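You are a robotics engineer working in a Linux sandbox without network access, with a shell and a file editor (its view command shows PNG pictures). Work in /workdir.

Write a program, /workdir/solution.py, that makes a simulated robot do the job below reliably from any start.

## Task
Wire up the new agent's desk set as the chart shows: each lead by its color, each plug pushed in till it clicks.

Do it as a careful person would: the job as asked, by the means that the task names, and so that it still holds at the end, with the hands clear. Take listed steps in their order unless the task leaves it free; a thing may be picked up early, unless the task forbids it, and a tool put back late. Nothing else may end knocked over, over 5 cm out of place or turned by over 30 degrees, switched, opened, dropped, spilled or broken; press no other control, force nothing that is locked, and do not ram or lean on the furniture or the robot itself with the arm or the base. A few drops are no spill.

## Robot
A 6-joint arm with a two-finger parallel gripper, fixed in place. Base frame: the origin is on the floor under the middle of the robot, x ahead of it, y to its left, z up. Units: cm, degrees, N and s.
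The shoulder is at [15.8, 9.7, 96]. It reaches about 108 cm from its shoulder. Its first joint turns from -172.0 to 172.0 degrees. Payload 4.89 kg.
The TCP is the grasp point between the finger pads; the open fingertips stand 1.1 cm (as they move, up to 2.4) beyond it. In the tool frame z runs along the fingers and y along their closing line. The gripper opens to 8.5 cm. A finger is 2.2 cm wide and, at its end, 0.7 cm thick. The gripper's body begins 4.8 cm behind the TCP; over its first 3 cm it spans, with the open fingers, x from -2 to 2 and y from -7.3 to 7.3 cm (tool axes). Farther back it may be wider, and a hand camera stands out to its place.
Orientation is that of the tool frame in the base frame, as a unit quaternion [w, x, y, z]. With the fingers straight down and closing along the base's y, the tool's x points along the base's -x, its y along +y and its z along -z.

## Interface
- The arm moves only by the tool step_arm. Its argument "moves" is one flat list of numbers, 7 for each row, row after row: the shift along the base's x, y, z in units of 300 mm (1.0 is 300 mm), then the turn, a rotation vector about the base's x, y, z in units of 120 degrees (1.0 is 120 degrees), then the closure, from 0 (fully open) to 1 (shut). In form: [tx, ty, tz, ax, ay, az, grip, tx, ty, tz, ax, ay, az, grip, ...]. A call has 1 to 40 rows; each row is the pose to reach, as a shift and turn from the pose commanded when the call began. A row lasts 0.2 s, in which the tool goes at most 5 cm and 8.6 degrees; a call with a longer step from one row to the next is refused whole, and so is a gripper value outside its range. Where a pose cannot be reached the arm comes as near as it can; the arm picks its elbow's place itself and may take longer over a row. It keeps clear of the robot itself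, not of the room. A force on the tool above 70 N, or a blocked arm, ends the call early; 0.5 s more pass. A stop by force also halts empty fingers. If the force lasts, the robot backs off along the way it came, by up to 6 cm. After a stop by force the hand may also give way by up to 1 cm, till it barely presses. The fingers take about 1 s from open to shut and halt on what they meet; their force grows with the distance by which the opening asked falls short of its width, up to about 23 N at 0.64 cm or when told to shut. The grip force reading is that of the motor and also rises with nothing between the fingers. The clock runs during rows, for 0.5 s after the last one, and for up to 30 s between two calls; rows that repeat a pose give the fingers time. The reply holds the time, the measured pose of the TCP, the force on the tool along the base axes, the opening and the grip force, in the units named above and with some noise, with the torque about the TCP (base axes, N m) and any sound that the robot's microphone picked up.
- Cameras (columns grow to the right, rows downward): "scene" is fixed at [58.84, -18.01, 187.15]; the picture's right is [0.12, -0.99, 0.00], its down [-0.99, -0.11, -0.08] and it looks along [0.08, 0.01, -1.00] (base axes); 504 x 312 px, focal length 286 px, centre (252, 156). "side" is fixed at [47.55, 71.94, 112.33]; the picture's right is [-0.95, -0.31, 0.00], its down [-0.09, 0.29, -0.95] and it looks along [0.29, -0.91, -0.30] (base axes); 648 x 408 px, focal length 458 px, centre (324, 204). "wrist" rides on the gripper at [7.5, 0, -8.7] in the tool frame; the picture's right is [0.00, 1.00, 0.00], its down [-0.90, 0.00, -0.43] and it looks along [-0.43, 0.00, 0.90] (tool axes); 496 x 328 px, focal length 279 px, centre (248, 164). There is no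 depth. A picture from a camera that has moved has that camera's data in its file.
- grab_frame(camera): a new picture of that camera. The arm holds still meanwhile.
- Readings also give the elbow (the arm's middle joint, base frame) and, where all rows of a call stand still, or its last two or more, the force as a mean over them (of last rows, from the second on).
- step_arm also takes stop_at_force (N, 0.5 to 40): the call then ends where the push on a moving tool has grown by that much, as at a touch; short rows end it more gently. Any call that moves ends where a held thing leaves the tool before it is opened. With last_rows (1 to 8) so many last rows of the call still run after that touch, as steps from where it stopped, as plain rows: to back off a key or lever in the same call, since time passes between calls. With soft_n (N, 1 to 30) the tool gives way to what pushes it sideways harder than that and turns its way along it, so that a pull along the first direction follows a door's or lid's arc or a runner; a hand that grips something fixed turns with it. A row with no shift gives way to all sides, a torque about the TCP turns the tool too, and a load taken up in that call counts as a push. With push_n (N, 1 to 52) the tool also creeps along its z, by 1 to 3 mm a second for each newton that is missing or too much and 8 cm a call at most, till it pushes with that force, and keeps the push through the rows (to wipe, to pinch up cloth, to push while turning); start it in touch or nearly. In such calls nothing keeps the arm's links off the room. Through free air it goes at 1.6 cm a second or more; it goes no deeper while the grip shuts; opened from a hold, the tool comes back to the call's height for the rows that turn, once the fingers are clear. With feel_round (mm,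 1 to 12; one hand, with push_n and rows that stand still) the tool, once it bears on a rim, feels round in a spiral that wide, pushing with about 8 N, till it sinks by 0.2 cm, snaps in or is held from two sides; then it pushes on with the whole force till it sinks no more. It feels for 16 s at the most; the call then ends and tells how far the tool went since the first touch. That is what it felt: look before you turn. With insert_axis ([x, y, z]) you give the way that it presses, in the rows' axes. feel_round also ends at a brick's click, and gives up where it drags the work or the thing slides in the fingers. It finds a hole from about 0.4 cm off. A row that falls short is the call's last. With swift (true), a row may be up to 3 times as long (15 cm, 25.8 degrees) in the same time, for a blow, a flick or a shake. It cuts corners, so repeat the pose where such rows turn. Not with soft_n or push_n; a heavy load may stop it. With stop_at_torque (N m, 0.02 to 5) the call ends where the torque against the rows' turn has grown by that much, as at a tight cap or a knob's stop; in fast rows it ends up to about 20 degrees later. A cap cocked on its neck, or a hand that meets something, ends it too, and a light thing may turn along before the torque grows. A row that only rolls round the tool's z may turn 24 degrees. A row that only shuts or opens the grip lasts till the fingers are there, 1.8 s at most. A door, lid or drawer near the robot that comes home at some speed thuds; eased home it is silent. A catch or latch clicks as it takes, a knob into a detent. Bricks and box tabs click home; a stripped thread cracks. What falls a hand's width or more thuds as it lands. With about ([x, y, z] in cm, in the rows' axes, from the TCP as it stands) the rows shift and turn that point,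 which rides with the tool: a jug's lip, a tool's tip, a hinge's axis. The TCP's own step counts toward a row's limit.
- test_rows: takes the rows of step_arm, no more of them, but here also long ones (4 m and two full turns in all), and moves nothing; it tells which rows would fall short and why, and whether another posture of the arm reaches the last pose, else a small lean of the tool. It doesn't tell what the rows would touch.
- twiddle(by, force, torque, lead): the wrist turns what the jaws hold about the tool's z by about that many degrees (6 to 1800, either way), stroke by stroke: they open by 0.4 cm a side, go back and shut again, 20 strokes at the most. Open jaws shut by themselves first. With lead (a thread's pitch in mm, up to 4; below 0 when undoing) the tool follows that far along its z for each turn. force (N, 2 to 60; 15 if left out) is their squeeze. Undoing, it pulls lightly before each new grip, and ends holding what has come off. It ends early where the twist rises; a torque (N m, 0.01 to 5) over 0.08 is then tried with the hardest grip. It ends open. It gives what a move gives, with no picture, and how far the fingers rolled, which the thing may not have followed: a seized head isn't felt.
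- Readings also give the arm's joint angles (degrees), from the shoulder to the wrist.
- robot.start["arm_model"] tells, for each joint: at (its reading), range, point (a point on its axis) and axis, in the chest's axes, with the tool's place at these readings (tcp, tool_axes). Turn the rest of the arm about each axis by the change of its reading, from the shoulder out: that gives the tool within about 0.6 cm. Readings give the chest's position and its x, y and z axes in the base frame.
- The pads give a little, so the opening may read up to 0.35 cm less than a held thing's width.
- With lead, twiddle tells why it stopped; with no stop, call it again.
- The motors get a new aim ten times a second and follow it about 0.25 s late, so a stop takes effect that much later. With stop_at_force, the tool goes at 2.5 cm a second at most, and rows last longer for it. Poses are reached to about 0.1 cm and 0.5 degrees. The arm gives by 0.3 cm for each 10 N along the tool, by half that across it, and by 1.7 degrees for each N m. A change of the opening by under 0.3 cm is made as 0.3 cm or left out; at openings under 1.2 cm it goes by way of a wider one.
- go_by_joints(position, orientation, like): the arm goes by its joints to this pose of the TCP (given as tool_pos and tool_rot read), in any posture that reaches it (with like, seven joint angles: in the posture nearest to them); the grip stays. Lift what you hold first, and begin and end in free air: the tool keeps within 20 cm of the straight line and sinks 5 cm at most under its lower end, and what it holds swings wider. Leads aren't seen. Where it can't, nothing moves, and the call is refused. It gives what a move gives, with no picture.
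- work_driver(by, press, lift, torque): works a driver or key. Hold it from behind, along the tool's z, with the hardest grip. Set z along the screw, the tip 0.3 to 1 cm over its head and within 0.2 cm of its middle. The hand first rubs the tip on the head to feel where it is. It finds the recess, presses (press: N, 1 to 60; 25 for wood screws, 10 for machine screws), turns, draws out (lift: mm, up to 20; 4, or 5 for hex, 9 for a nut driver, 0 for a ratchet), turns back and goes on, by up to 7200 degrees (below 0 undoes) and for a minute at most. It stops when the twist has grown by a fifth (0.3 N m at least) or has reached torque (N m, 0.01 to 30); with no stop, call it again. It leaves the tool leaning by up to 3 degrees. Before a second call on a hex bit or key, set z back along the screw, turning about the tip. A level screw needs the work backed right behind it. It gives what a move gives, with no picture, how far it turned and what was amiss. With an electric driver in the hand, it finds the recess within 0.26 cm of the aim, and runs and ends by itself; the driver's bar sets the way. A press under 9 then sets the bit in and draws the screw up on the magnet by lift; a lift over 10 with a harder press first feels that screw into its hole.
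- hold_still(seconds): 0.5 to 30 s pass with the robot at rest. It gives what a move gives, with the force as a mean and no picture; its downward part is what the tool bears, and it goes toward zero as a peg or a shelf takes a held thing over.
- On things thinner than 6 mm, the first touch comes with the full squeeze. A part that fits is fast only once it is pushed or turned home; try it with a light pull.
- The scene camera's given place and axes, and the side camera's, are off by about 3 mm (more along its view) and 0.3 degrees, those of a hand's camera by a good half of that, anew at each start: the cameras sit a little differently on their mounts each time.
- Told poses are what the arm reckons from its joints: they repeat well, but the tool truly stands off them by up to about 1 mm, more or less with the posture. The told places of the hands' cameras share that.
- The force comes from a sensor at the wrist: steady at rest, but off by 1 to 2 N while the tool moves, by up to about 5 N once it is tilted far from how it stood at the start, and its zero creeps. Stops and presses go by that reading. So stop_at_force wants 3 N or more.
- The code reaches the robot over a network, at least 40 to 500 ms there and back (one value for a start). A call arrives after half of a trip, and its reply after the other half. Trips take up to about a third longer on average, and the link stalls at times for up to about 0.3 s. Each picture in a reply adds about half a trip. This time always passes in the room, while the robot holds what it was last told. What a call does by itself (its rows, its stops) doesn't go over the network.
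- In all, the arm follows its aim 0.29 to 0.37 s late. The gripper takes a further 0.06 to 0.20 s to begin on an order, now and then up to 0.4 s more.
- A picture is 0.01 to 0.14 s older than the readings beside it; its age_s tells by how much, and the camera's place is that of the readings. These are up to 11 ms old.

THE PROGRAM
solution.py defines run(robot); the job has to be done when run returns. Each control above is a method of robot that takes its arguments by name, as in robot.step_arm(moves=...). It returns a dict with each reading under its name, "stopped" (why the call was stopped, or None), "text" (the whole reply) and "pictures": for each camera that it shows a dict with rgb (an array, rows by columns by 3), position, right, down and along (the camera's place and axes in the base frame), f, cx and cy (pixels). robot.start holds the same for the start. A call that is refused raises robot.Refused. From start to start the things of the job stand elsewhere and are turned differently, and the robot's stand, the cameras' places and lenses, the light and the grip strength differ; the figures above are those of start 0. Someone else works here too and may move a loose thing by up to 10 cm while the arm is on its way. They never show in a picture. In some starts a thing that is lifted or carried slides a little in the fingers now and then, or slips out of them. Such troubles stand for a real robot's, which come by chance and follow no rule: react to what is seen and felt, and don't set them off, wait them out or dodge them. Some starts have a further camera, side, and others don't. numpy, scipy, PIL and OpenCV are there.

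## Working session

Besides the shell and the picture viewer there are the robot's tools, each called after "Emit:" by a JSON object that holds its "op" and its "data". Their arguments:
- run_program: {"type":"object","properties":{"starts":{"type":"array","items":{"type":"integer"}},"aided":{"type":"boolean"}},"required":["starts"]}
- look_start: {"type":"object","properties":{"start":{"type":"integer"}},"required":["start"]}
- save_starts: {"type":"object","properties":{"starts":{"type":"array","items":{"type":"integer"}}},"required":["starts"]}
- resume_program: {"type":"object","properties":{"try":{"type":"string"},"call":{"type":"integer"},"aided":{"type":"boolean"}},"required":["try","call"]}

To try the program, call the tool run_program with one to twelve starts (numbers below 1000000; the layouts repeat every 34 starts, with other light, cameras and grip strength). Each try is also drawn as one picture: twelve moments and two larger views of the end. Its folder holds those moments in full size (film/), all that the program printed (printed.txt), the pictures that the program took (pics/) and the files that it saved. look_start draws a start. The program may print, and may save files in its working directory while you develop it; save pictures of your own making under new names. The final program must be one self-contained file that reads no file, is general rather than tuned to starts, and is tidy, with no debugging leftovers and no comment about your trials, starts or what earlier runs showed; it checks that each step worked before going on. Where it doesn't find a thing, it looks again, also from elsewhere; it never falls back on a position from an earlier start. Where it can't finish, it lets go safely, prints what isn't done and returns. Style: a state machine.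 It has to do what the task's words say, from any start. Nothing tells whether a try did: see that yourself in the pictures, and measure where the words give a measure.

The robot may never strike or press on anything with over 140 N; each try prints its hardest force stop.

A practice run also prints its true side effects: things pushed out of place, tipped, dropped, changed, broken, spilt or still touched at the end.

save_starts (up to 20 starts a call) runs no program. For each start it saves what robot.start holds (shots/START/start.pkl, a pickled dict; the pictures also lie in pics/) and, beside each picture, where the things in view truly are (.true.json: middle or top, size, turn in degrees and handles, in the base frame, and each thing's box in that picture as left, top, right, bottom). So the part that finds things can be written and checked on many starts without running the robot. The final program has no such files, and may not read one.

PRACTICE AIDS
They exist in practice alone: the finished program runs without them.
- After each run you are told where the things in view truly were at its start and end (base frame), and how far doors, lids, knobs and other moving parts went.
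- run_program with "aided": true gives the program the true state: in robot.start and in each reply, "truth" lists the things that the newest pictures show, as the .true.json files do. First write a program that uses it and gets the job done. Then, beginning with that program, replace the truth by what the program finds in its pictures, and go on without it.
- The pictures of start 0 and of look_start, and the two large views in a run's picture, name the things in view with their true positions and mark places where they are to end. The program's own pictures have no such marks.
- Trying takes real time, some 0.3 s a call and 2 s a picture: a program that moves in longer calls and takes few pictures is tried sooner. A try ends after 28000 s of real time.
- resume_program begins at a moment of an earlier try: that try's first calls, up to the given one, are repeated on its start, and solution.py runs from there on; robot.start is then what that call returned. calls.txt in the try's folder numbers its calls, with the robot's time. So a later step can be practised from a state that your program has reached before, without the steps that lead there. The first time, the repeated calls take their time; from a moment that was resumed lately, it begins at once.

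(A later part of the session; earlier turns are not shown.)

View /workdir/v/a.png

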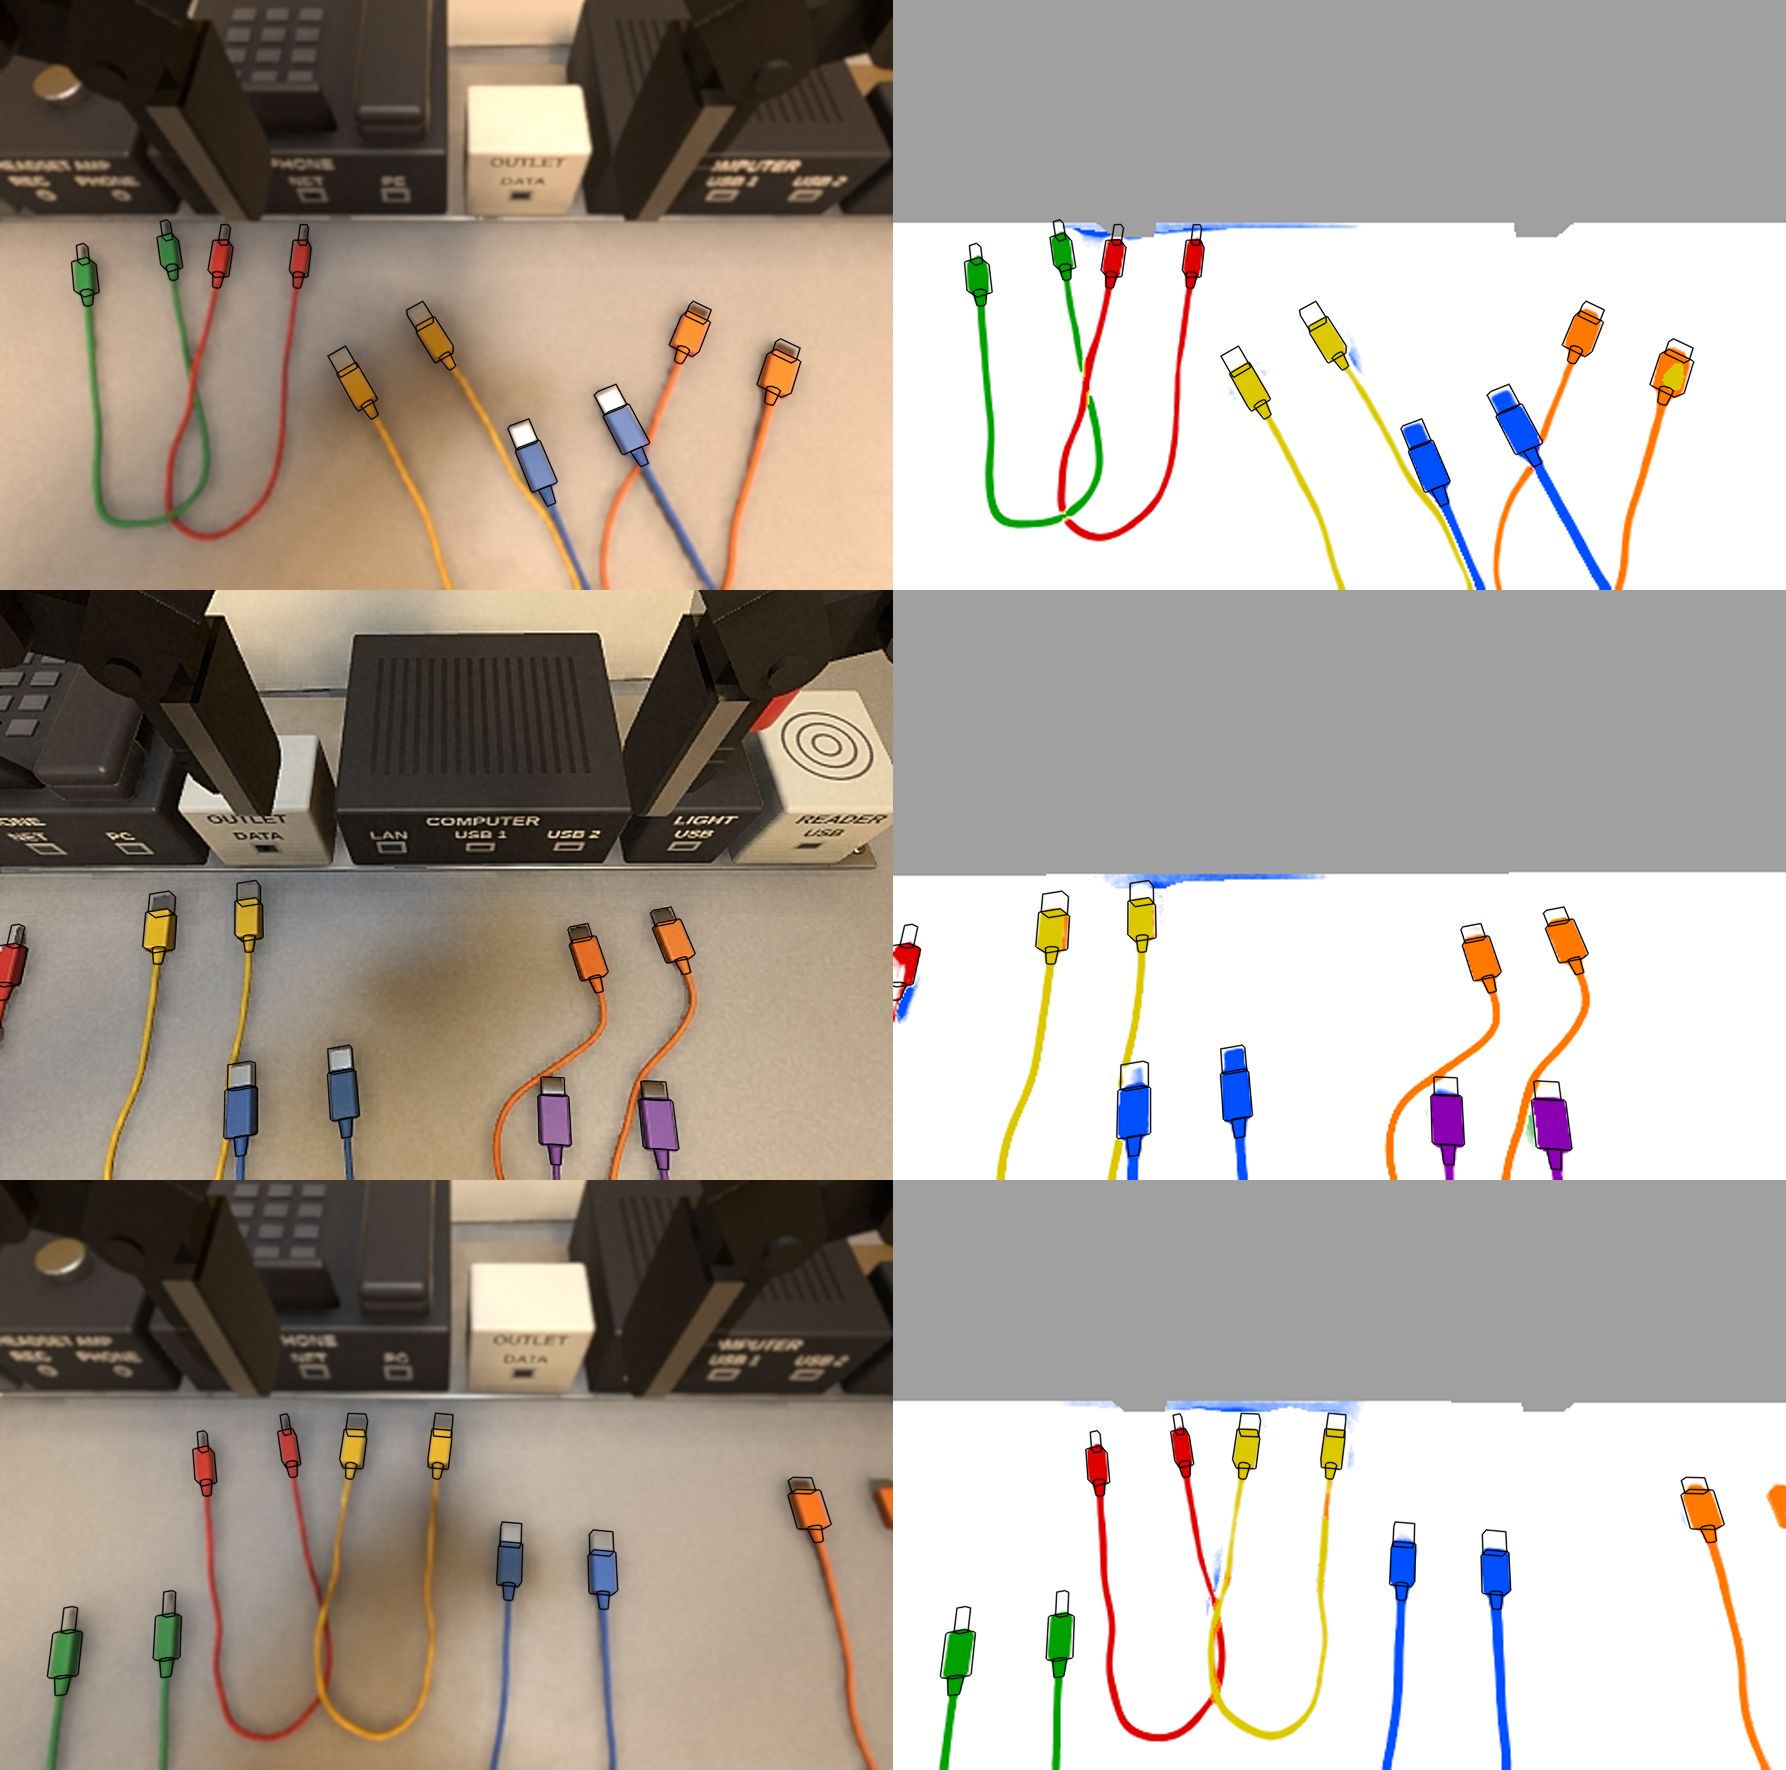

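```bash
cd /workdir && ls && cat mk.sh && wc -l src/* && cat src/a_model.py
```

```text
base.py
colstat.py
geo.py
mk.sh
mont.py
pics
runs
shots
sol.py
solution.py
src
start0
t1.py
t2.py
t3.py
up.py
v
#!/bin/bash
cd /workdir; cat src/a_model.py src/b_see.py $(ls src/[c-z]_*.py 2>/dev/null) > sol.py
  263 src/a_model.py
  270 src/b_see.py
  533 total
"""Wire up the desk set as its chart shows, with the wrist camera, the force sensor and the microphone.

Units are cm, degrees and N. The "desk frame" has its origin on the table under the outlet's port,
x into the devices, y to the left along the row of ports and z up.
"""
from collections import namedtuple

import cv2
import numpy as np
from scipy import ndimage, optimize
from scipy.spatial.transform import Rotation

# ---------------------------------------------------------------- the shapes of the things

Kind = namedtuple("Kind", "width height tip hole")
AUDIO = Kind(1.1, 1.1, 1.5, (0.5, 0.5))
NETWORK = Kind(1.5, 1.3, 1.4, (1.3, 0.95))
USB = Kind(1.7, 1.0, 1.0, (1.3, 0.55))
BODY, RELIEF, CORD, CORD_LENGTH = 2.6, 1.0, 0.4, 33.0

Port = namedtuple("Port", "name y kind")
PORTS = [Port("recorder AUDIO", 42.0, AUDIO), Port("headset amp REC", 34.2, AUDIO),
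         Port("headset amp PHONE", 28.8, AUDIO), Port("phone AMP", 21.0, AUDIO),
         Port("phone NET", 15.0, NETWORK), Port("phone PC", 9.0, NETWORK),
         Port("outlet DATA", 0.0, NETWORK), Port("computer LAN", -8.5, NETWORK),
         Port("computer USB 1", -14.5, USB), Port("computer USB 2", -20.5, USB),
         Port("light USB", -28.3, USB), Port("reader USB", -36.7, USB)]
PORT_HEIGHT, BEZEL = 3.3, 0.32

Device = namedtuple("Device", "y width shade title_width")
DEVICES = [Device(42.0, 7.8, 0.38, 6.6), Device(31.5, 11.0, 0.17, 7.7), Device(15.0, 19.6, 0.17, 4.3),
           Device(0.0, 8.0, 0.85, 4.9), Device(-14.5, 18.4, 0.17, 7.0), Device(-28.3, 6.6, 0.17, 3.7),
           Device(-36.7, 7.8, 0.8, 5.2)]
DEVICE_FOOT, DEVICE_TOP = 0.7, 7.6

HUES = {"red": 4.0, "orange": 27.0, "yellow": 52.0, "green": 132.0, "blue": 213.0, "purple": 275.0}

CAMERA_AT = np.array([7.5, 0.0, -8.83])
CAMERA_AXES = np.array([[0.0, 1.0, 0.0], [-0.9027, 0.0, -0.4302], [-0.4302, 0.0, 0.9027]])
FULL_OPENING = 8.5
PAD_EDGES = [((1.30, -2.2), (1.22, 0.2)), ((0.6, 0.99), (-0.6, 1.05)), ((-1.18, 0.5), (-1.18, -0.9))]


def turn(yaw):
    return Rotation.from_euler("z", yaw, degrees=True).as_matrix()


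def heading(yaw):
    return turn(yaw)[:, 0]


def wrap(angle):
    return (angle + 180.0) % 360.0 - 180.0


def hand(yaw=0.0, pitch=0.0, roll=0.0):
    """The tool's axes: fingers down and leaning forward by pitch, the camera behind them."""
    lean = Rotation.from_euler("ZXY", [yaw, roll, -pitch], degrees=True).as_matrix()
    return lean @ np.diag([-1.0, 1.0, -1.0])


class Frame:
    """An upright frame within the robot's base frame."""

    def __init__(self, origin=(0.0, 0.0, 0.0), yaw=0.0):
        self.origin, self.yaw, self.axes = np.array(origin, float), yaw, turn(yaw)

    def to_base(self, points):
        return np.asarray(points, float) @ self.axes.T + self.origin

    def from_base(self, points):
        return (np.asarray(points, float) - self.origin) @ self.axes


class View:
    """A wrist picture whose camera is placed in a given frame."""

    def __init__(self, picture, mount=(0.0, 0.0, 0.0), frame=None):
        frame = frame or Frame()
        axes = np.array([picture["right"], picture["down"], picture["along"]], float)
        self.position = frame.from_base(np.array(picture["position"], float) + np.asarray(mount) @ axes)
        self.axes = axes @ frame.axes
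        self.rgb = np.asarray(picture["rgb"], np.uint8)
        self.grey = self.rgb.astype(np.float32).mean(axis=2)
        self.focal = float(picture["f"])
        self.centre = np.array([picture["cx"], picture["cy"]], float) - 0.5
        self.mount = np.asarray(mount, float)

    def pixel(self, in_camera):
        return self.centre + self.focal * in_camera[..., :2] / np.maximum(in_camera[..., 2:], 0.5)

    def project(self, points):
        return self.pixel((np.asarray(points, float) - self.position) @ self.axes.T)

    def project_tool(self, points):
        return self.pixel((np.asarray(points, float) - CAMERA_AT) @ CAMERA_AXES.T - self.mount)

    def rays(self, pixels):
        flat = (np.asarray(pixels, float) - self.centre) / self.focal
        return flat @ self.axes[:2] + self.axes[2]

    def sample(self, image, points, outside=0.0):
        """The image's values at a grid of points."""
        at = self.project(points).astype(np.float32)
        return cv2.remap(image, at[..., 0], at[..., 1], cv2.INTER_LINEAR,
                         borderMode=cv2.BORDER_CONSTANT, borderValue=(outside,) * 4)


def values_at(image, pixels):
    return ndimage.map_coordinates(image, [pixels[..., 1], pixels[..., 0]], order=1, mode="nearest")


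def peak(scores):
    """The highest score, with its row and column to a fraction of a cell."""
    row, column = np.unravel_index(np.argmax(scores), scores.shape)

    def fraction(line, i):
        if not 0 < i < len(line) - 1:
            return float(i)
        bend = line[i - 1] - 2.0 * line[i] + line[i + 1]
        return i + (0.5 * (line[i - 1] - line[i + 1]) / bend if bend < 0 else 0.0)

    return float(scores[row, column]), fraction(scores[:, column], row), fraction(scores[row], column)


# ---------------------------------------------------------------- the camera's mount and the desk set

def measure_mount(views):
    """How far the camera sits off its told place (camera axes), from the outlines of the open pads."""
    image = np.mean([np.log(view.rgb[..., 0] + 20.0) for view in views], axis=0)
    image = cv2.GaussianBlur(image, (0, 0), 0.8)
    view, points, outward = views[0], [], []
    for side in (-1.0, 1.0):
        y = side * FULL_OPENING / 2
        middle = view.project_tool([0.0, y, -0.5])
        for (x0, z0), (x1, z1) in PAD_EDGES:
            edge = np.linspace([x0, y, z0], [x1, y, z1], 14)
            first, last = view.project_tool(edge[[0, -1]])
            normal = np.array([last[1] - first[1], first[0] - last[0]]) / np.linalg.norm(last - first)
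            points.append((edge - CAMERA_AT) @ CAMERA_AXES.T)
            outward.append(np.tile(normal * np.sign(normal @ (first - middle)), (len(edge), 1)))
    points, outward = np.concatenate(points), np.concatenate(outward)

    def contrast(offsets):
        at = view.pixel(points - np.asarray(offsets)[..., None, :])
        step = values_at(image, at + outward) - values_at(image, at - outward)
        return np.tanh(1.5 * step).mean(axis=-1)

    span = np.arange(-0.6, 0.61, 0.05)
    grid = np.stack(np.meshgrid(span, span, span), axis=-1).reshape(-1, 3)
    start = grid[np.argmax(contrast(grid))]
    simplex = start + 0.03 * np.vstack([np.zeros(3), np.eye(3)])
    return optimize.minimize(lambda offset: -contrast(offset), start, method="Nelder-Mead",
                             options={"initial_simplex": simplex, "xatol": 2e-3}).x


def front_shades(y, z):
    """The expected brightness of the devices' fronts at the given places."""
    shades = np.full(np.broadcast(y, z).shape, 0.5, np.float32)
    for device in DEVICES:
        across = abs(y - device.y)
        shades[(across < device.width / 2 + 0.7) & (z > DEVICE_FOOT)] = device.shade
        shades[(across < device.title_width / 2) & (abs(z - 6.55) < 0.42)] = 0.5 * device.shade + 0.27
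    for port in PORTS:
        across, up = abs(y - port.y), abs(z - PORT_HEIGHT)
        label = (across < 1.3) & (abs(z - 4.9) < 0.42)
        shades[label] = 0.5 * shades[label] + 0.27
        if port.kind is AUDIO:
            beyond = np.hypot(across, up) - port.kind.hole[0] / 2
        else:
            beyond = np.maximum(across - port.kind.hole[0] / 2, up - port.kind.hole[1] / 2)
        shades[beyond < BEZEL] = 0.62
        shades[beyond < 0] = 0.12
    return shades


def front_pattern(ys, zs, blur):
    """front_shades on a grid, without jagged edges and blurred by so many cells."""
    cell = abs(ys[1] - ys[0])
    shifts = cell * np.array([-0.375, -0.125, 0.125, 0.375])
    shades = np.mean([front_shades(ys[None] + dy, zs[:, None] + dz) for dy in shifts for dz in shifts], axis=0)
    return cv2.GaussianBlur(shades, (0, 0), blur)


def upright_grid(ys, zs, x=0.0):
    y, z = np.meshgrid(ys, zs)
    return np.stack([np.full_like(y, x), y, z], axis=-1)


def find_desk_set(view):
    """Where the row of devices stands in a wide view: how well it fits, and its frame."""
    grey = np.log(cv2.GaussianBlur(view.grey, (0, 0), 0.7) + 15.0)
    left, top = 45.5, 7.4

    def detail(image, cell):
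        known, size = np.isfinite(image), (int(3.0 / cell) | 1,) * 2
        image = np.where(known, image - image[known].mean(), 0.0) if known.any() else np.zeros_like(image)
        around = cv2.blur(image, size) / np.maximum(cv2.blur(known.astype(np.float32), size), 0.01)
        return (image - 0.85 * around) * known

    def search(cell, yaws, distances, ys, zs):
        pattern = front_pattern(np.arange(left, -40.5, -cell), np.arange(top, -1.0, -cell), 0.25 / cell)
        pattern = detail(np.log(pattern + 0.06), cell)
        best = (-1.0, None, None)
        for yaw in yaws:
            plane = Frame(view.position, yaw).to_base(upright_grid(ys, zs))
            for distance in distances:
                seen = detail(view.sample(grey, plane + distance * heading(yaw), np.nan), cell)
                seen[::2, ::2] += 0.01
                scores = cv2.matchTemplate(seen, pattern, cv2.TM_CCOEFF_NORMED)
                score, row, column = peak(scores)
                if score > best[0]:
                    place = np.array([distance, ys[0] - cell * column - left, zs[0] - cell * row - top])
                    best = (score, place, yaw)
        return best

    ahead = np.degrees(np.arctan2(view.axes[2, 1], view.axes[2, 0]))
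    _, place, yaw = search(0.4, ahead + np.arange(-30.0, 31.0, 2.0), np.arange(26.0, 72.0, 1.0),
                           np.arange(80.0, -80.0, -0.4), np.arange(-20.0, -60.0, -0.4))
    for yaw_step, step in ((1.0, 0.5), (0.3, 0.15)):
        score, place, yaw = search(0.2, yaw + yaw_step * np.arange(-3, 4), place[0] + step * np.arange(-5, 6),
                                   np.arange(place[1] + 50.0, place[1] - 45.0, -0.2),
                                   np.arange(place[2] + 11.0, place[2] - 5.0, -0.2))
    return score, Frame(Frame(view.position, yaw).to_base(place), yaw)


def spot_port(view, port, reach):
    """The pixel of a port's middle in a view placed in the desk frame, or None where it isn't clear."""
    cell, half = 0.05, (1.5, 1.1)
    ys = port.y + np.arange(half[0] + reach, -half[0] - reach - 1e-6, -cell)
    zs = PORT_HEIGHT + np.arange(half[1] + reach, -half[1] - reach - 1e-6, -cell)
    seen = view.sample(view.grey, upright_grid(ys, zs), np.nan)
    if np.isnan(seen).any():
        return None
    margin = int(round(reach / cell))
    pattern = front_pattern(ys[margin:-margin], zs[margin:-margin], 1.6)
    score, row, column = peak(cv2.matchTemplate(seen, pattern, cv2.TM_CCOEFF_NORMED))
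    if score < 0.8:
        return None
    return view.project([0.0, port.y - cell * (column - margin), PORT_HEIGHT - cell * (row - margin)])


def refine_desk_set(pictures, mount, desk):
    """Fit the desk frame to the ports in near views: the frame, the ports that agree and their error."""
    for reach in (1.2, 0.4):
        sightings = []
        for picture in pictures:
            in_desk, in_base = View(picture, mount, desk), View(picture, mount)
            spots = [(port, spot_port(in_desk, port, reach)) for port in PORTS]
            sightings += [(in_base, port, pixel) for port, pixel in spots if pixel is not None]
        if len(sightings) < 8:
            return desk, set(), np.inf

        def misses(x):
            frame = Frame(x[:3], x[3])
            return np.concatenate([view.project(frame.to_base([0.0, port.y, PORT_HEIGHT])) - pixel
                                   for view, port, pixel in sightings])

        fit = optimize.least_squares(misses, np.append(desk.origin, desk.yaw), loss="soft_l1", f_scale=0.7)
        desk = Frame(fit.x[:3], fit.x[3])
    errors = np.linalg.norm(fit.fun.reshape(-1, 2), axis=1)
    agree = {port for (_, port, _), error in zip(sightings, errors) if error < 2.5}
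    return desk, agree, float(np.median(errors))
```

```bash
cd /workdir && cat src/b_see.py
```

```text
# ---------------------------------------------------------------- colours and the chart

FAINT = {"red": 0.30, "orange": 0.33, "yellow": 0.35, "green": 0.20, "blue": 0.15, "purple": 0.13}


def colour_shares(rgb, white):
    """For each lead colour, how surely each pixel has it (0 to 1), given the colour of a neutral ground."""
    ratio = (cv2.GaussianBlur(rgb.astype(np.float32), (0, 0), 0.6) + 4.0) / (white + 4.0)
    brightness = ratio.max(axis=2)
    red, green, blue = np.moveaxis(ratio / brightness[..., None], 2, 0)
    a, b = red - (green + blue) / 2, 0.866 * (green - blue)
    hue, strength = np.degrees(np.arctan2(b, a)), np.hypot(a, b)
    gaps = {colour: abs(wrap(hue - centre)) for colour, centre in HUES.items()}
    nearest = np.min(list(gaps.values()), axis=0)
    shares = {}
    for colour, gap in gaps.items():
        share = np.clip(0.5 + 1.6 * (strength / FAINT[colour] - 1.0), 0.0, 1.0) * (gap <= nearest) * (gap < 45.0)
        darkest = 0.5 if colour in ("orange", "yellow") else 0.1
        shares[colour] = (share * np.clip(0.5 + 2.0 * (brightness / darkest - 1.0), 0.0, 1.0)).astype(np.float32)
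    return shares


def read_chart(view):
    """The chart's colour for each port from left to right, or None if this view doesn't show all of it."""
    rgb = view.rgb[::-1, ::-1]
    on_set = view.project(upright_grid(np.array([46.0, -41.0]), np.array([DEVICE_TOP])))
    light = cv2.GaussianBlur(rgb[..., 2], (0, 0), 1.0)
    light[int(np.clip(len(rgb) - on_set[..., 1].max(), 0, len(rgb))):] = 0
    paper = (light > 0.6 * np.percentile(light, 97)).astype(np.uint8)
    count, parts, sizes, _ = cv2.connectedComponentsWithStats(cv2.morphologyEx(paper, cv2.MORPH_CLOSE, np.ones((5, 5))))
    if count < 2:
        return None
    sheet = parts == 1 + np.argmax(sizes[1:, cv2.CC_STAT_AREA])
    white = np.median(rgb[sheet & (paper > 0)], axis=0).astype(np.float32)
    sheet = cv2.erode(ndimage.binary_fill_holes(sheet).astype(np.uint8), np.ones((5, 5))) > 0
    ends = []
    for colour, share in colour_shares(rgb, white).items():
        inked = ((share > 0.5) & sheet).astype(np.uint8)
        count, parts, sizes, _ = cv2.connectedComponentsWithStats(cv2.morphologyEx(inked, cv2.MORPH_OPEN, np.ones((5, 3))))
        signs = []
        for part in 1 + np.argsort(-sizes[1:, cv2.CC_STAT_AREA])[:2]:
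            rows, columns = np.nonzero(parts == part)
            signs.append((columns[rows < rows.min() + 5].mean(), rows.min(), colour))
        if len(signs) < 2:
            return None
        ends += signs
    ends.sort()
    columns, rows, wiring = zip(*ends)
    in_a_row = np.ptp(rows - np.polyval(np.polyfit(columns, rows, 1), columns)) < 0.05 * np.ptp(columns)
    kinds_match = all(len({port.kind for port, own in zip(PORTS, wiring) if own == colour}) == 1 for colour in HUES)
    return list(wiring) if in_a_row and kinds_match else None


# ---------------------------------------------------------------- the hand's shape

def fingertip_reach(opening):
    """How far the fingertips stand beyond the TCP."""
    return np.sqrt(5.7 ** 2 - (opening / 2 - 0.4) ** 2) - 3.25


def fingertip_drop(pitch):
    """How far the nearly shut fingertips reach below the TCP."""
    return 2.42 * np.cos(np.radians(pitch)) + 1.1 * np.sin(np.radians(pitch))


def finger_slices(opening):
    """A finger with its links in the tool frame: for each z, the half depth in x and the inner and outer y."""
    half, tip = opening / 2, fingertip_reach(opening)
    return [(tip, 1.15, half, half + 0.75), (tip - 1.2, 1.15, half, half + 1.1), (tip - 3.0, 1.4, half, half + 2.1),
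            (tip - 4.5, 2.0, half, half + 3.0), (-5.5, 2.0, 0.5, 6.3 + 0.12 * opening), (-8.0, 2.0, 0.0, 7.0)]


def hand_points(opening):
    """Points on the outside of the gripper, the camera and the wrist, in the tool frame."""
    slices = np.array(finger_slices(opening))
    slices = np.concatenate([np.linspace(a, b, 4) for a, b in zip(slices, slices[1:])])
    points = [(sx * depth, sy * outer, z) for z, depth, _, outer in slices for sx in (-1, 1) for sy in (-1, 0, 1)]
    points += [(4.6 * np.cos(a), 4.6 * np.sin(a), z) for a in np.arange(12) * np.pi / 6 for z in (-8.0, -12.0, -17.0)]
    points += [(x, y, z) for x in (6.0, 10.0) for y in (-1.8, 1.8) for z in (-7.5, -12.0)]
    points += [(-7.0, y, z) for y in (-2.5, 2.5) for z in (-9.0, -14.0)]
    return np.array(points)


def hidden_by_fingers(view, opening):
    hidden = np.zeros(view.grey.shape, np.uint8)
    slices = finger_slices(opening)[:-1]
    for side in (-1.0, 1.0):
        for pair in zip(slices, slices[1:]):
            corners = [(x, side * y, z) for z, depth, *ys in pair for x in (-depth, depth) for y in ys]
            cv2.fillConvexPoly(hidden, cv2.convexHull(np.round(view.project_tool(corners)).astype(np.int32)), 1)
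    return cv2.dilate(hidden, np.ones((5, 5))) > 0


# ---------------------------------------------------------------- the leads on the table

class Plug(namedtuple("Plug", "colour kind x y yaw fit")):
    """A plug lying on the table: its body's middle, the way its tip points and how well its outline fits."""

    @property
    def frame(self):
        return Frame((self.x, self.y, 0.0), self.yaw)

    @property
    def place(self):
        return np.array([self.x, self.y])

    def along(self, distance):
        return self.place + distance * heading(self.yaw)[:2]


def box_corners(back, front, width, height):
    return np.array([(x, y * width / 2, z * height / 2) for x in (back, front) for y in (-1, 1) for z in (-1, 1)])


def plug_parts(kind):
    """The corners of a plug's body, strain relief and tip about the body's middle, x toward the tip."""
    ring = np.array([(0.0, np.cos(a), np.sin(a)) for a in np.arange(8) * np.pi / 4])
    relief = np.concatenate([0.4 * ring - (BODY / 2, 0, 0), 0.27 * ring - (BODY / 2 + RELIEF, 0, 0)])
    body = np.concatenate([box_corners(-BODY / 2, BODY / 2, kind.width - 0.16, kind.height - 0.16),
                           box_corners(0.08 - BODY / 2, BODY / 2 - 0.08, kind.width - 0.04, kind.height - 0.04)])
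    return body, relief, box_corners(BODY / 2, BODY / 2 + kind.tip, *kind.hole)


class Patch:
    """A part of a picture in which outlines are drawn at three times its resolution."""
    ZOOM = 3

    def __init__(self, middle, radius):
        self.corner, self.size = np.round(middle - radius), int(2 * radius) * self.ZOOM

    def cut(self, image):
        steps = np.arange(self.size, dtype=np.float32) / self.ZOOM
        columns, rows = np.meshgrid(steps + np.float32(self.corner[0]), steps + np.float32(self.corner[1]))
        return cv2.remap(image.astype(np.float32), columns, rows, cv2.INTER_LINEAR)

    def fill(self, *outlines):
        drawn = np.zeros((self.size, self.size), np.uint8)
        for pixels in outlines:
            corners = np.round((pixels - self.corner) * self.ZOOM * 16).astype(np.int32)
            cv2.fillConvexPoly(drawn, cv2.convexHull(corners), 1, shift=4)
        return drawn


def climb(score, start, steps):
    """Maximise a score from a start, with first steps of the given sizes."""
    simplex = np.asarray(start, float) + np.vstack([np.zeros(len(steps)), np.diag(steps)])
    return optimize.minimize(lambda x: -score(x), start, method="Nelder-Mead",
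                             options={"initial_simplex": simplex, "xatol": 0.01, "fatol": 1.0, "maxfev": 160}).x


CELL = 0.1
MAP_X, MAP_Y = np.arange(-34.0, 0.0, CELL), np.arange(-56.0, 60.0, CELL)


def map_grid(height):
    x, y = np.meshgrid(MAP_X, MAP_Y, indexing="ij")
    return np.stack([x, y, np.full_like(x, height)], axis=-1)


def on_map(layer, places, outside=0.0):
    places = np.asarray(places, float)
    cells = [(places[..., 0] - MAP_X[0]) / CELL, (places[..., 1] - MAP_Y[0]) / CELL]
    return ndimage.map_coordinates(layer, cells, order=1, cval=outside)


class TableView:
    """The colours on the table in one view that is placed in the desk frame."""

    def __init__(self, view, opening, plugged):
        self.view = view
        rows, columns = np.indices(view.grey.shape)
        rays = view.rays(np.stack([columns, rows], axis=-1))
        distance = view.position[2] / np.maximum(-rays[..., 2], 0.05)
        x = view.position[0] + distance * rays[..., 0]
        clear = ~hidden_by_fingers(view, opening)
        table = clear & (x < -0.8) & (x > -31.0)
        self.white = np.median(view.rgb[table if table.any() else clear], axis=0).astype(np.float32)
        ground = np.where(table[..., None], view.rgb, self.white).astype(np.uint8)
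        ground = cv2.medianBlur(ground, int(min(4.5 * view.focal / view.position[2], 121)) | 1)
        self.shown = (clear & (x < -0.3)).astype(np.float32)
        self.shares = {colour: share * self.shown
                       for colour, share in colour_shares(view.rgb, ground.astype(np.float32)).items()}
        self.anything = np.max(list(self.shares.values()), axis=0)
        self.loose = self.shown.copy()
        for port in plugged:
            corners = box_corners(-BODY - RELIEF - 0.2, 0.0, port.kind.width + 0.4, port.kind.height + 0.4)
            pixels = np.round(view.project(corners + (0.0, port.y, PORT_HEIGHT))).astype(np.int32)
            cv2.fillConvexPoly(self.loose, cv2.convexHull(pixels), 0.0)

    def layer(self, image, height):
        return self.view.sample(image, map_grid(height))

    def guesses(self, colour, kind, count):
        """Rough poses at which the colour has the shape of a plug with its cord."""
        share = self.layer(self.shares[colour] * self.loose, 0.7 * kind.height)[::2, ::2]
        cell = 2 * CELL
        rows, columns = np.nonzero(cv2.blur(share, (5, 5)) > 0.5)
        if not len(rows):
            return []
        top, left = max(rows.min() - 25, 0), max(columns.min() - 25, 0)
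        share = share[top:rows.max() + 25, left:columns.max() + 25]
        x, y = np.meshgrid(np.arange(-22, 23) * cell, np.arange(-22, 23) * cell, indexing="ij")
        yaws, scores = np.arange(-180.0, 180.0, 10.0), []
        for yaw in yaws:
            cos, sin, _ = heading(yaw)
            ahead, aside = x * cos + y * sin, abs(y * cos - x * sin)
            body = (abs(ahead) < BODY / 2) & (aside < kind.width / 2)
            cord = (ahead < -BODY / 2) & (ahead > -BODY / 2 - 2.6) & (aside < 0.25)
            margin = (ahead < BODY / 2 + 1.0) & (ahead > -BODY / 2 - 1.2) & (aside < kind.width / 2 + 0.8)
            margin &= np.where(ahead < -BODY / 2 - 0.3, aside > 0.5, aside > kind.width / 2 + 0.2)
            beyond = (abs(ahead - BODY / 2 - kind.tip - 0.7) < 0.5) & (aside < 0.5)
            kernel = sum(weight * part / part.sum() for weight, part in
                         ((1.0, body), (0.3, cord), (-0.7, margin), (-0.3, beyond)))
            scores.append(cv2.filter2D(share, -1, kernel.astype(np.float32), borderType=cv2.BORDER_CONSTANT))
        best, best_yaw, found = np.max(scores, axis=0), np.argmax(scores, axis=0), []
        for _ in range(count):
            row, column = np.unravel_index(np.argmax(best), best.shape)
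            if best[row, column] < 0.55:
                break
            found.append(Plug(colour, kind, MAP_X[0] + (top + row) * cell, MAP_Y[0] + (left + column) * cell,
                              yaws[best_yaw[row, column]], 0.0))
            cv2.circle(best, (int(column), int(row)), int(1.2 / cell), 0.0, -1)
        return found

    def fit(self, guess):
        """The pose near a guess at which the plug's outline best covers its colour."""
        view, kind, parts = self.view, guess.kind, plug_parts(guess.kind)
        middle = np.array([guess.x, guess.y, kind.height / 2])
        scale = view.focal / ((middle - view.position) @ view.axes[2])
        patch = Patch(view.project(middle), 4.0 * scale)
        own, shown = patch.cut(self.shares[guess.colour]), patch.cut(self.loose)
        evidence = (own - (1.0 - patch.cut(self.anything))) * shown

        def outlines(pose):
            frame = Frame((pose[0], pose[1], middle[2]), 20.0 * pose[2])
            return [view.project(frame.to_base(part)) for part in parts]

        def score(pose):
            return float((evidence * patch.fill(*outlines(pose)[:2])).sum())

        pose = climb(score, (guess.x, guess.y, guess.yaw / 20.0), (0.3, 0.3, 0.3))
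        pose = climb(score, pose, (-0.1, -0.1, -0.15))
        body, relief, tip = outlines(pose)
        inside, whole = patch.fill(body), patch.fill(body, relief, tip)
        gap = (cv2.distanceTransform(1 - whole, cv2.DIST_L2, 3) / (scale * Patch.ZOOM))
        covered = (np.maximum(evidence, own * shown) * inside).sum() / max(inside.sum(), 1)
        spilt = own[(gap > 0.15) & (gap < 0.6)].mean()
        return Plug(guess.colour, kind, pose[0], pose[1], wrap(20.0 * pose[2]), float(covered - spilt))

    def plugs(self, colour, kind):
        fitted = [self.fit(guess) for guess in self.guesses(colour, kind, 4)]
        return distinct(plug for plug in fitted if plug.fit > 0.35)


def distinct(plugs):
    """The best fitting of any plugs that would share a place."""
    kept = []
    for plug in sorted(plugs, key=lambda plug: -plug.fit):
        if all(overlap(plug, other) < 0.2 for other in kept):
            kept.append(plug)
    return kept


def overlap(plug, other):
    """The share of a plug's length that lies within another plug."""
    points = np.array([np.append(plug.along(d), 0.0) for d in np.linspace(-BODY / 2 - RELIEF, BODY / 2 + 1.0, 12)])
    ahead, aside, _ = other.frame.from_base(points).T
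    return np.mean((abs(ahead) < BODY / 2 + 1.0) & (abs(aside) < 0.7 * other.kind.width))
```

```bash
cd /workdir && cat base.py && cat t3.py && cat colstat.py && cat geo.py && cat solution.py | tail -60
```

```text
import numpy as np, cv2, pickle
from scipy.spatial.transform import Rotation as Rot
DOWN=np.diag([-1.,1.,-1.])
def hand(yaw=0.,pitch=0.,roll=0.):
    return Rot.from_euler('ZYX',[yaw,-pitch,roll],degrees=True).as_matrix()@DOWN
def quat_mat(q): return Rot.from_quat([q[1],q[2],q[3],q[0]]).as_matrix()
class Arm:
    def __init__(s,robot):
        s.r=robot; s.take(robot.start); s.grip=0.; s.cp=s.p.copy(); s.cR=s.R.copy(); s.log=[]
    def take(s,rep):
        s.rep=rep; s.p=np.array(rep['tool_pos'],float); s.R=quat_mat(rep['tool_rot']); return rep
    def move(s,p=None,R=None,grip=None,step=4.5,hold=0,sync=True,**kw):
        if sync: s.cp=s.p.copy(); s.cR=s.R.copy()
        p=s.cp if p is None else np.array(p,float); R=s.cR if R is None else R
        if grip is not None: s.grip=grip
        d=p-s.cp; rv=Rot.from_matrix(R@s.cR.T).as_rotvec(degrees=True)
        n=int(max(1,np.ceil(np.linalg.norm(d)/step),np.ceil(np.linalg.norm(rv)/8)))
        rows=[]
        for k in list(range(1,n+1))+[n]*hold:
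            rows+=list(d*k/n/30)+list(rv*k/n/120)+[s.grip]
        rep=s.take(s.r.step_arm(moves=[float(x) for x in rows],**kw)); s.cp=p.copy(); s.cR=R.copy()
        return rep
    def shot(s,cam='wrist',tag=''):
        rep=s.r.grab_frame(camera=cam); pic=rep['pictures'][cam]
        s.log.append(dict(tag=tag,cam=cam,pic=pic,p=s.p.copy(),R=s.R.copy())); return pic
    def save(s): pickle.dump(s.log,open('log.pkl','wb'))
def say(a,t):
    r=a.rep; print(t,r['time_s'],a.p,r.get('mean force',r['force']),r['torque'],r['grip_width'],(r['stopped'] or '')[:60],r.get('heard',''))
def G(w): return 1-w/8.5
import time
from sol import *
from geo import load,pickle,mont,COL
from colstat import truth
KIND=dict(red=AUDIO,green=AUDIO,blue=NETWORK,yellow=NETWORK,purple=USB,orange=USB)
def overlay(tv,plugs,z=2):
    im=tv.view.rgb[:,:,::-1].copy(); lab=np.full_like(im,255); lab[tv.shown<.5]=160
    for c,s in tv.shares.items(): lab=(lab*(1-s[...,None])+np.array(COL[c])*s[...,None]).astype(np.uint8)
    out=[]
    for i in (im,lab):
        i=cv2.resize(i,None,fx=z,fy=z,interpolation=cv2.INTER_CUBIC)
        for p in plugs:
            for part in plug_parts(p.kind):
                px=(tv.view.project(Frame((p.x,p.y,p.kind.height/2),p.yaw).to_base(part))+.5)*z-.5
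                cv2.polylines(i,[cv2.convexHull(np.round(px*16).astype(np.int32))],True,(0,0,0),1,cv2.LINE_AA,4)
        out.append(i[::-1,::-1].copy())
    return out
if __name__=='__main__':
  O={1:(76.6,-25.53),8:(71.6,-35.53),15:(76.6,-30.53),20:(71.6,-35.53),24:(81.6,-15.53),31:(76.6,-25.53)}
  ims=[];E=[]
  for s,o in O.items():
    L=[l['pic'] for l in pickle.load(open(f'runs/006_start{s}/log.pkl','rb'))]
    m=measure_mount([View(p) for p in L[:2]]); D=Frame(o+(74.03,),0); tr=truth(s)
    print(s,read_chart(View(L[1],m,D)),read_chart(View(L[0],m,D)) is None)
    for k,p in enumerate(L[2:5]):
        t=time.time(); tv=TableView(View(p,m,D),8.5,[]); P=sum([tv.plugs(c,KIND[c]) for c in HUES],[]); t=time.time()-t
        txt=[]
        for q in P:
            b=D.to_base([q.x,q.y,0]); c,y=min([(c,y) for kk,c,y in tr if kk==q.colour],key=lambda a:np.linalg.norm(a[0][:2]-b[:2]))
            e=(b-c)@turn(y)
            if q.colour!='orange': E.append((e[0],e[1],q.yaw-y))
            txt.append('%s%.2f'%(q.colour[0],q.fit)+('(%.1f %.1f %d)'%(e[0],e[1],q.yaw-y) if q.colour!='orange' and (np.hypot(*e[:2])>.25 or abs(q.yaw-y)>5) else ''))
        print('  %.1fs'%t,' '.join(txt))
        if (s,k) in[(1,1),(20,2),(31,1)]: ims+=overlay(tv,P,1.8)
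  E=np.array(E); print(np.median(E,0),np.median(abs(E-np.median(E,0)),0)*1.5)
  cv2.imwrite('v/a.png',mont(ims,2))
from geo import *
def truth(s):
    T={}
    for c in ['scene','side','wrist']:
        for t in json.load(open(f'shots/{s}/pics/000_{c}.true.json'))['things']: T[(t['name'],tuple(t['centre']))]=t
    T=list(T.values()); out=[]
    for t in T:
        if 'plug' in t['name']:
            y=np.radians(t['yaw']+90); c=np.array(t['centre']); k=t['name'].split()[0]
            c=c-{'red':.25,'green':.25,'blue':.2,'yellow':.2,'purple':0}[k]*np.array([np.cos(y),np.sin(y),0])
            out.append((k,c,t['yaw']+90))
        if t['name']=='orange lead':
            C=np.array(t['corners']); E=C[np.argsort(-C[:,0])[:2]]; d=E[0]-E[1]; n=np.array([-d[1],d[0],0]); n/=np.linalg.norm(n); n*=np.sign(n[0])
            for e in E: out.append(('orange',e+2.3*n,np.degrees(np.arctan2(n[1],n[0]))))
    return out
if __name__=='__main__':
  pics=[(s,load(f'shots/{s}/pics/000_wrist.png')) for s in range(34)]
  for s in [1,8,15,20,24,31]:
    pics+=[(s,l['pic']) for l in pickle.load(open(f'runs/006_start{s}/log.pkl','rb'))[2:]]
  pics+=[(0,l['pic']) for l in pickle.load(open(f'runs/003_start0/log.pkl','rb')) if l['cam']=='wrist']
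  ax=[Plot(-1.5,2,-1.5,2.2),Plot(-1,1,-1,1,g=.25)]
  for s,p in pics:
    im=p['rgb']; tr=truth(s)
    lum=im.mean(-1)
    for k,c,y in tr:
        u,v=proj(p,c+[0,0,0.5])
        if not(8<u<488 and 8<v<200): continue
        col=im[int(v)-1:int(v)+1,int(u)-1:int(u)+1].reshape(-1,3).mean(0)
        r=int(2.5*p['f']/np.linalg.norm(c-p['position']))
        bg=np.median(im[max(0,int(v)-r):int(v)+r,max(0,int(u)-r):int(u)+r].reshape(-1,3),0)
        l=np.log((col+4)/(bg+4))
        ax[0].dot(l[0]-l[1],l[1]-l[2],k)
        q=(col+4)/(bg+4); q/=q.max()
        ax[1].dot(q[0]-(q[1]+q[2])/2,(q[1]-q[2])*.866,k)
  cv2.imwrite('v/a.png',np.hstack([a.im for a in ax]))
import numpy as np, cv2, pickle, json, glob, os
from mont import mont
def proj(pic,P):
    d=np.asarray(P,float)-np.asarray(pic['position']); z=d@np.asarray(pic['along'])
    return np.stack([pic['cx']+pic['f']*(d@np.asarray(pic['right']))/z,pic['cy']+pic['f']*(d@np.asarray(pic['down']))/z],-1)
def ray(pic,uv):
    uv=np.asarray(uv,float)
    return np.asarray(pic['along'])+((uv[...,0:1]-pic['cx'])*np.asarray(pic['right'])+(uv[...,1:2]-pic['cy'])*np.asarray(pic['down']))/pic['f']
def warp(pic,P,img=None,off=0.5):
    uv=(proj(pic,P)-off).astype(np.float32)
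    return cv2.remap(pic['rgb'] if img is None else img,uv[...,0],uv[...,1],cv2.INTER_CUBIC)
def load(path):
    d=json.load(open(path.replace('.png','.json'))); d={k:(np.array(v) if isinstance(v,list) else v) for k,v in d.items()}
    d['rgb']=cv2.imread(path)[:,:,::-1].copy(); return d
COL=dict(red=(0,0,220),green=(0,160,0),blue=(255,80,0),yellow=(0,200,220),purple=(180,0,140),orange=(0,120,255),k=(0,0,0))
class Plot:
    def __init__(s,x0,x1,y0,y1,n=600,g=0.5):
        s.b=(x0,x1,y0,y1); s.n=n; s.im=np.full((n,n,3),255,np.uint8)
        for x in np.arange(np.ceil(x0/g)*g,x1,g): cv2.line(s.im,s.q(x,y0),s.q(x,y1),(200,200,200)); cv2.putText(s.im,'%g'%x,s.q(x,y0),0,.4,(0,0,0))
        for y in np.arange(np.ceil(y0/g)*g,y1,g): cv2.line(s.im,s.q(x0,y),s.q(x1,y),(200,200,200)); cv2.putText(s.im,'%g'%y,s.q(x0,y),0,.4,(0,0,0))
    def q(s,x,y): x0,x1,y0,y1=s.b; return int((x-x0)/(x1-x0)*s.n),int((y1-y)/(y1-y0)*s.n)-2
    def dot(s,x,y,c,r=2): cv2.circle(s.im,s.q(x,y),r,COL.get(c,c),-1)
import numpy as np, cv2, pickle
from scipy.spatial.transform import Rotation as Rot
DOWN=np.diag([-1.,1.,-1.])
def hand(yaw=0.,pitch=0.,roll=0.):
    return Rot.from_euler('ZYX',[yaw,-pitch,roll],degrees=True).as_matrix()@DOWN
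def quat_mat(q): return Rot.from_quat([q[1],q[2],q[3],q[0]]).as_matrix()
class Arm:
    def __init__(s,robot):
        s.r=robot; s.take(robot.start); s.grip=0.; s.cp=s.p.copy(); s.cR=s.R.copy(); s.log=[]
    def take(s,rep):
        s.rep=rep; s.p=np.array(rep['tool_pos'],float); s.R=quat_mat(rep['tool_rot']); return rep
    def move(s,p=None,R=None,grip=None,step=4.5,hold=0,sync=True,**kw):
        if sync: s.cp=s.p.copy(); s.cR=s.R.copy()
        p=s.cp if p is None else np.array(p,float); R=s.cR if R is None else R
        if grip is not None: s.grip=grip
        d=p-s.cp; rv=Rot.from_matrix(R@s.cR.T).as_rotvec(degrees=True)
        n=int(max(1,np.ceil(np.linalg.norm(d)/step),np.ceil(np.linalg.norm(rv)/8)))
        rows=[]
        for k in list(range(1,n+1))+[n]*hold:
            rows+=list(d*k/n/30)+list(rv*k/n/120)+[s.grip]
        rep=s.take(s.r.step_arm(moves=[float(x) for x in rows],**kw)); s.cp=p.copy(); s.cR=R.copy()
        return rep
    def shot(s,cam='wrist',tag=''):
        rep=s.r.grab_frame(camera=cam); pic=rep['pictures'][cam]
        s.log.append(dict(tag=tag,cam=cam,pic=pic,p=s.p.copy(),R=s.R.copy())); return pic
    def save(s): pickle.dump(s.log,open('log.pkl','wb'))
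def say(a,t):
    r=a.rep; print(t,r['time_s'],a.p,r.get('mean force',r['force']),r['torque'],r['grip_width'],(r['stopped'] or '')[:60],r.get('heard',''))
def G(w): return 1-w/8.5
def run(robot):
    a=Arm(robot)
    a.move([48,-20,108],hand(0,28),hold=1); a.shot(tag='first')
    a.move([52,-20,108],hand(0,55),hold=1); a.shot(tag='chart')
    for y in [8,-20,-48]:
        a.move([62,y,98],hand(0,0),hold=1); a.shot(tag='table')
    for y in [-52,-34,-16,2,15]:
        a.move([65,y,86],hand(0,28),hold=1); a.shot(tag='port')
    a.save()
```

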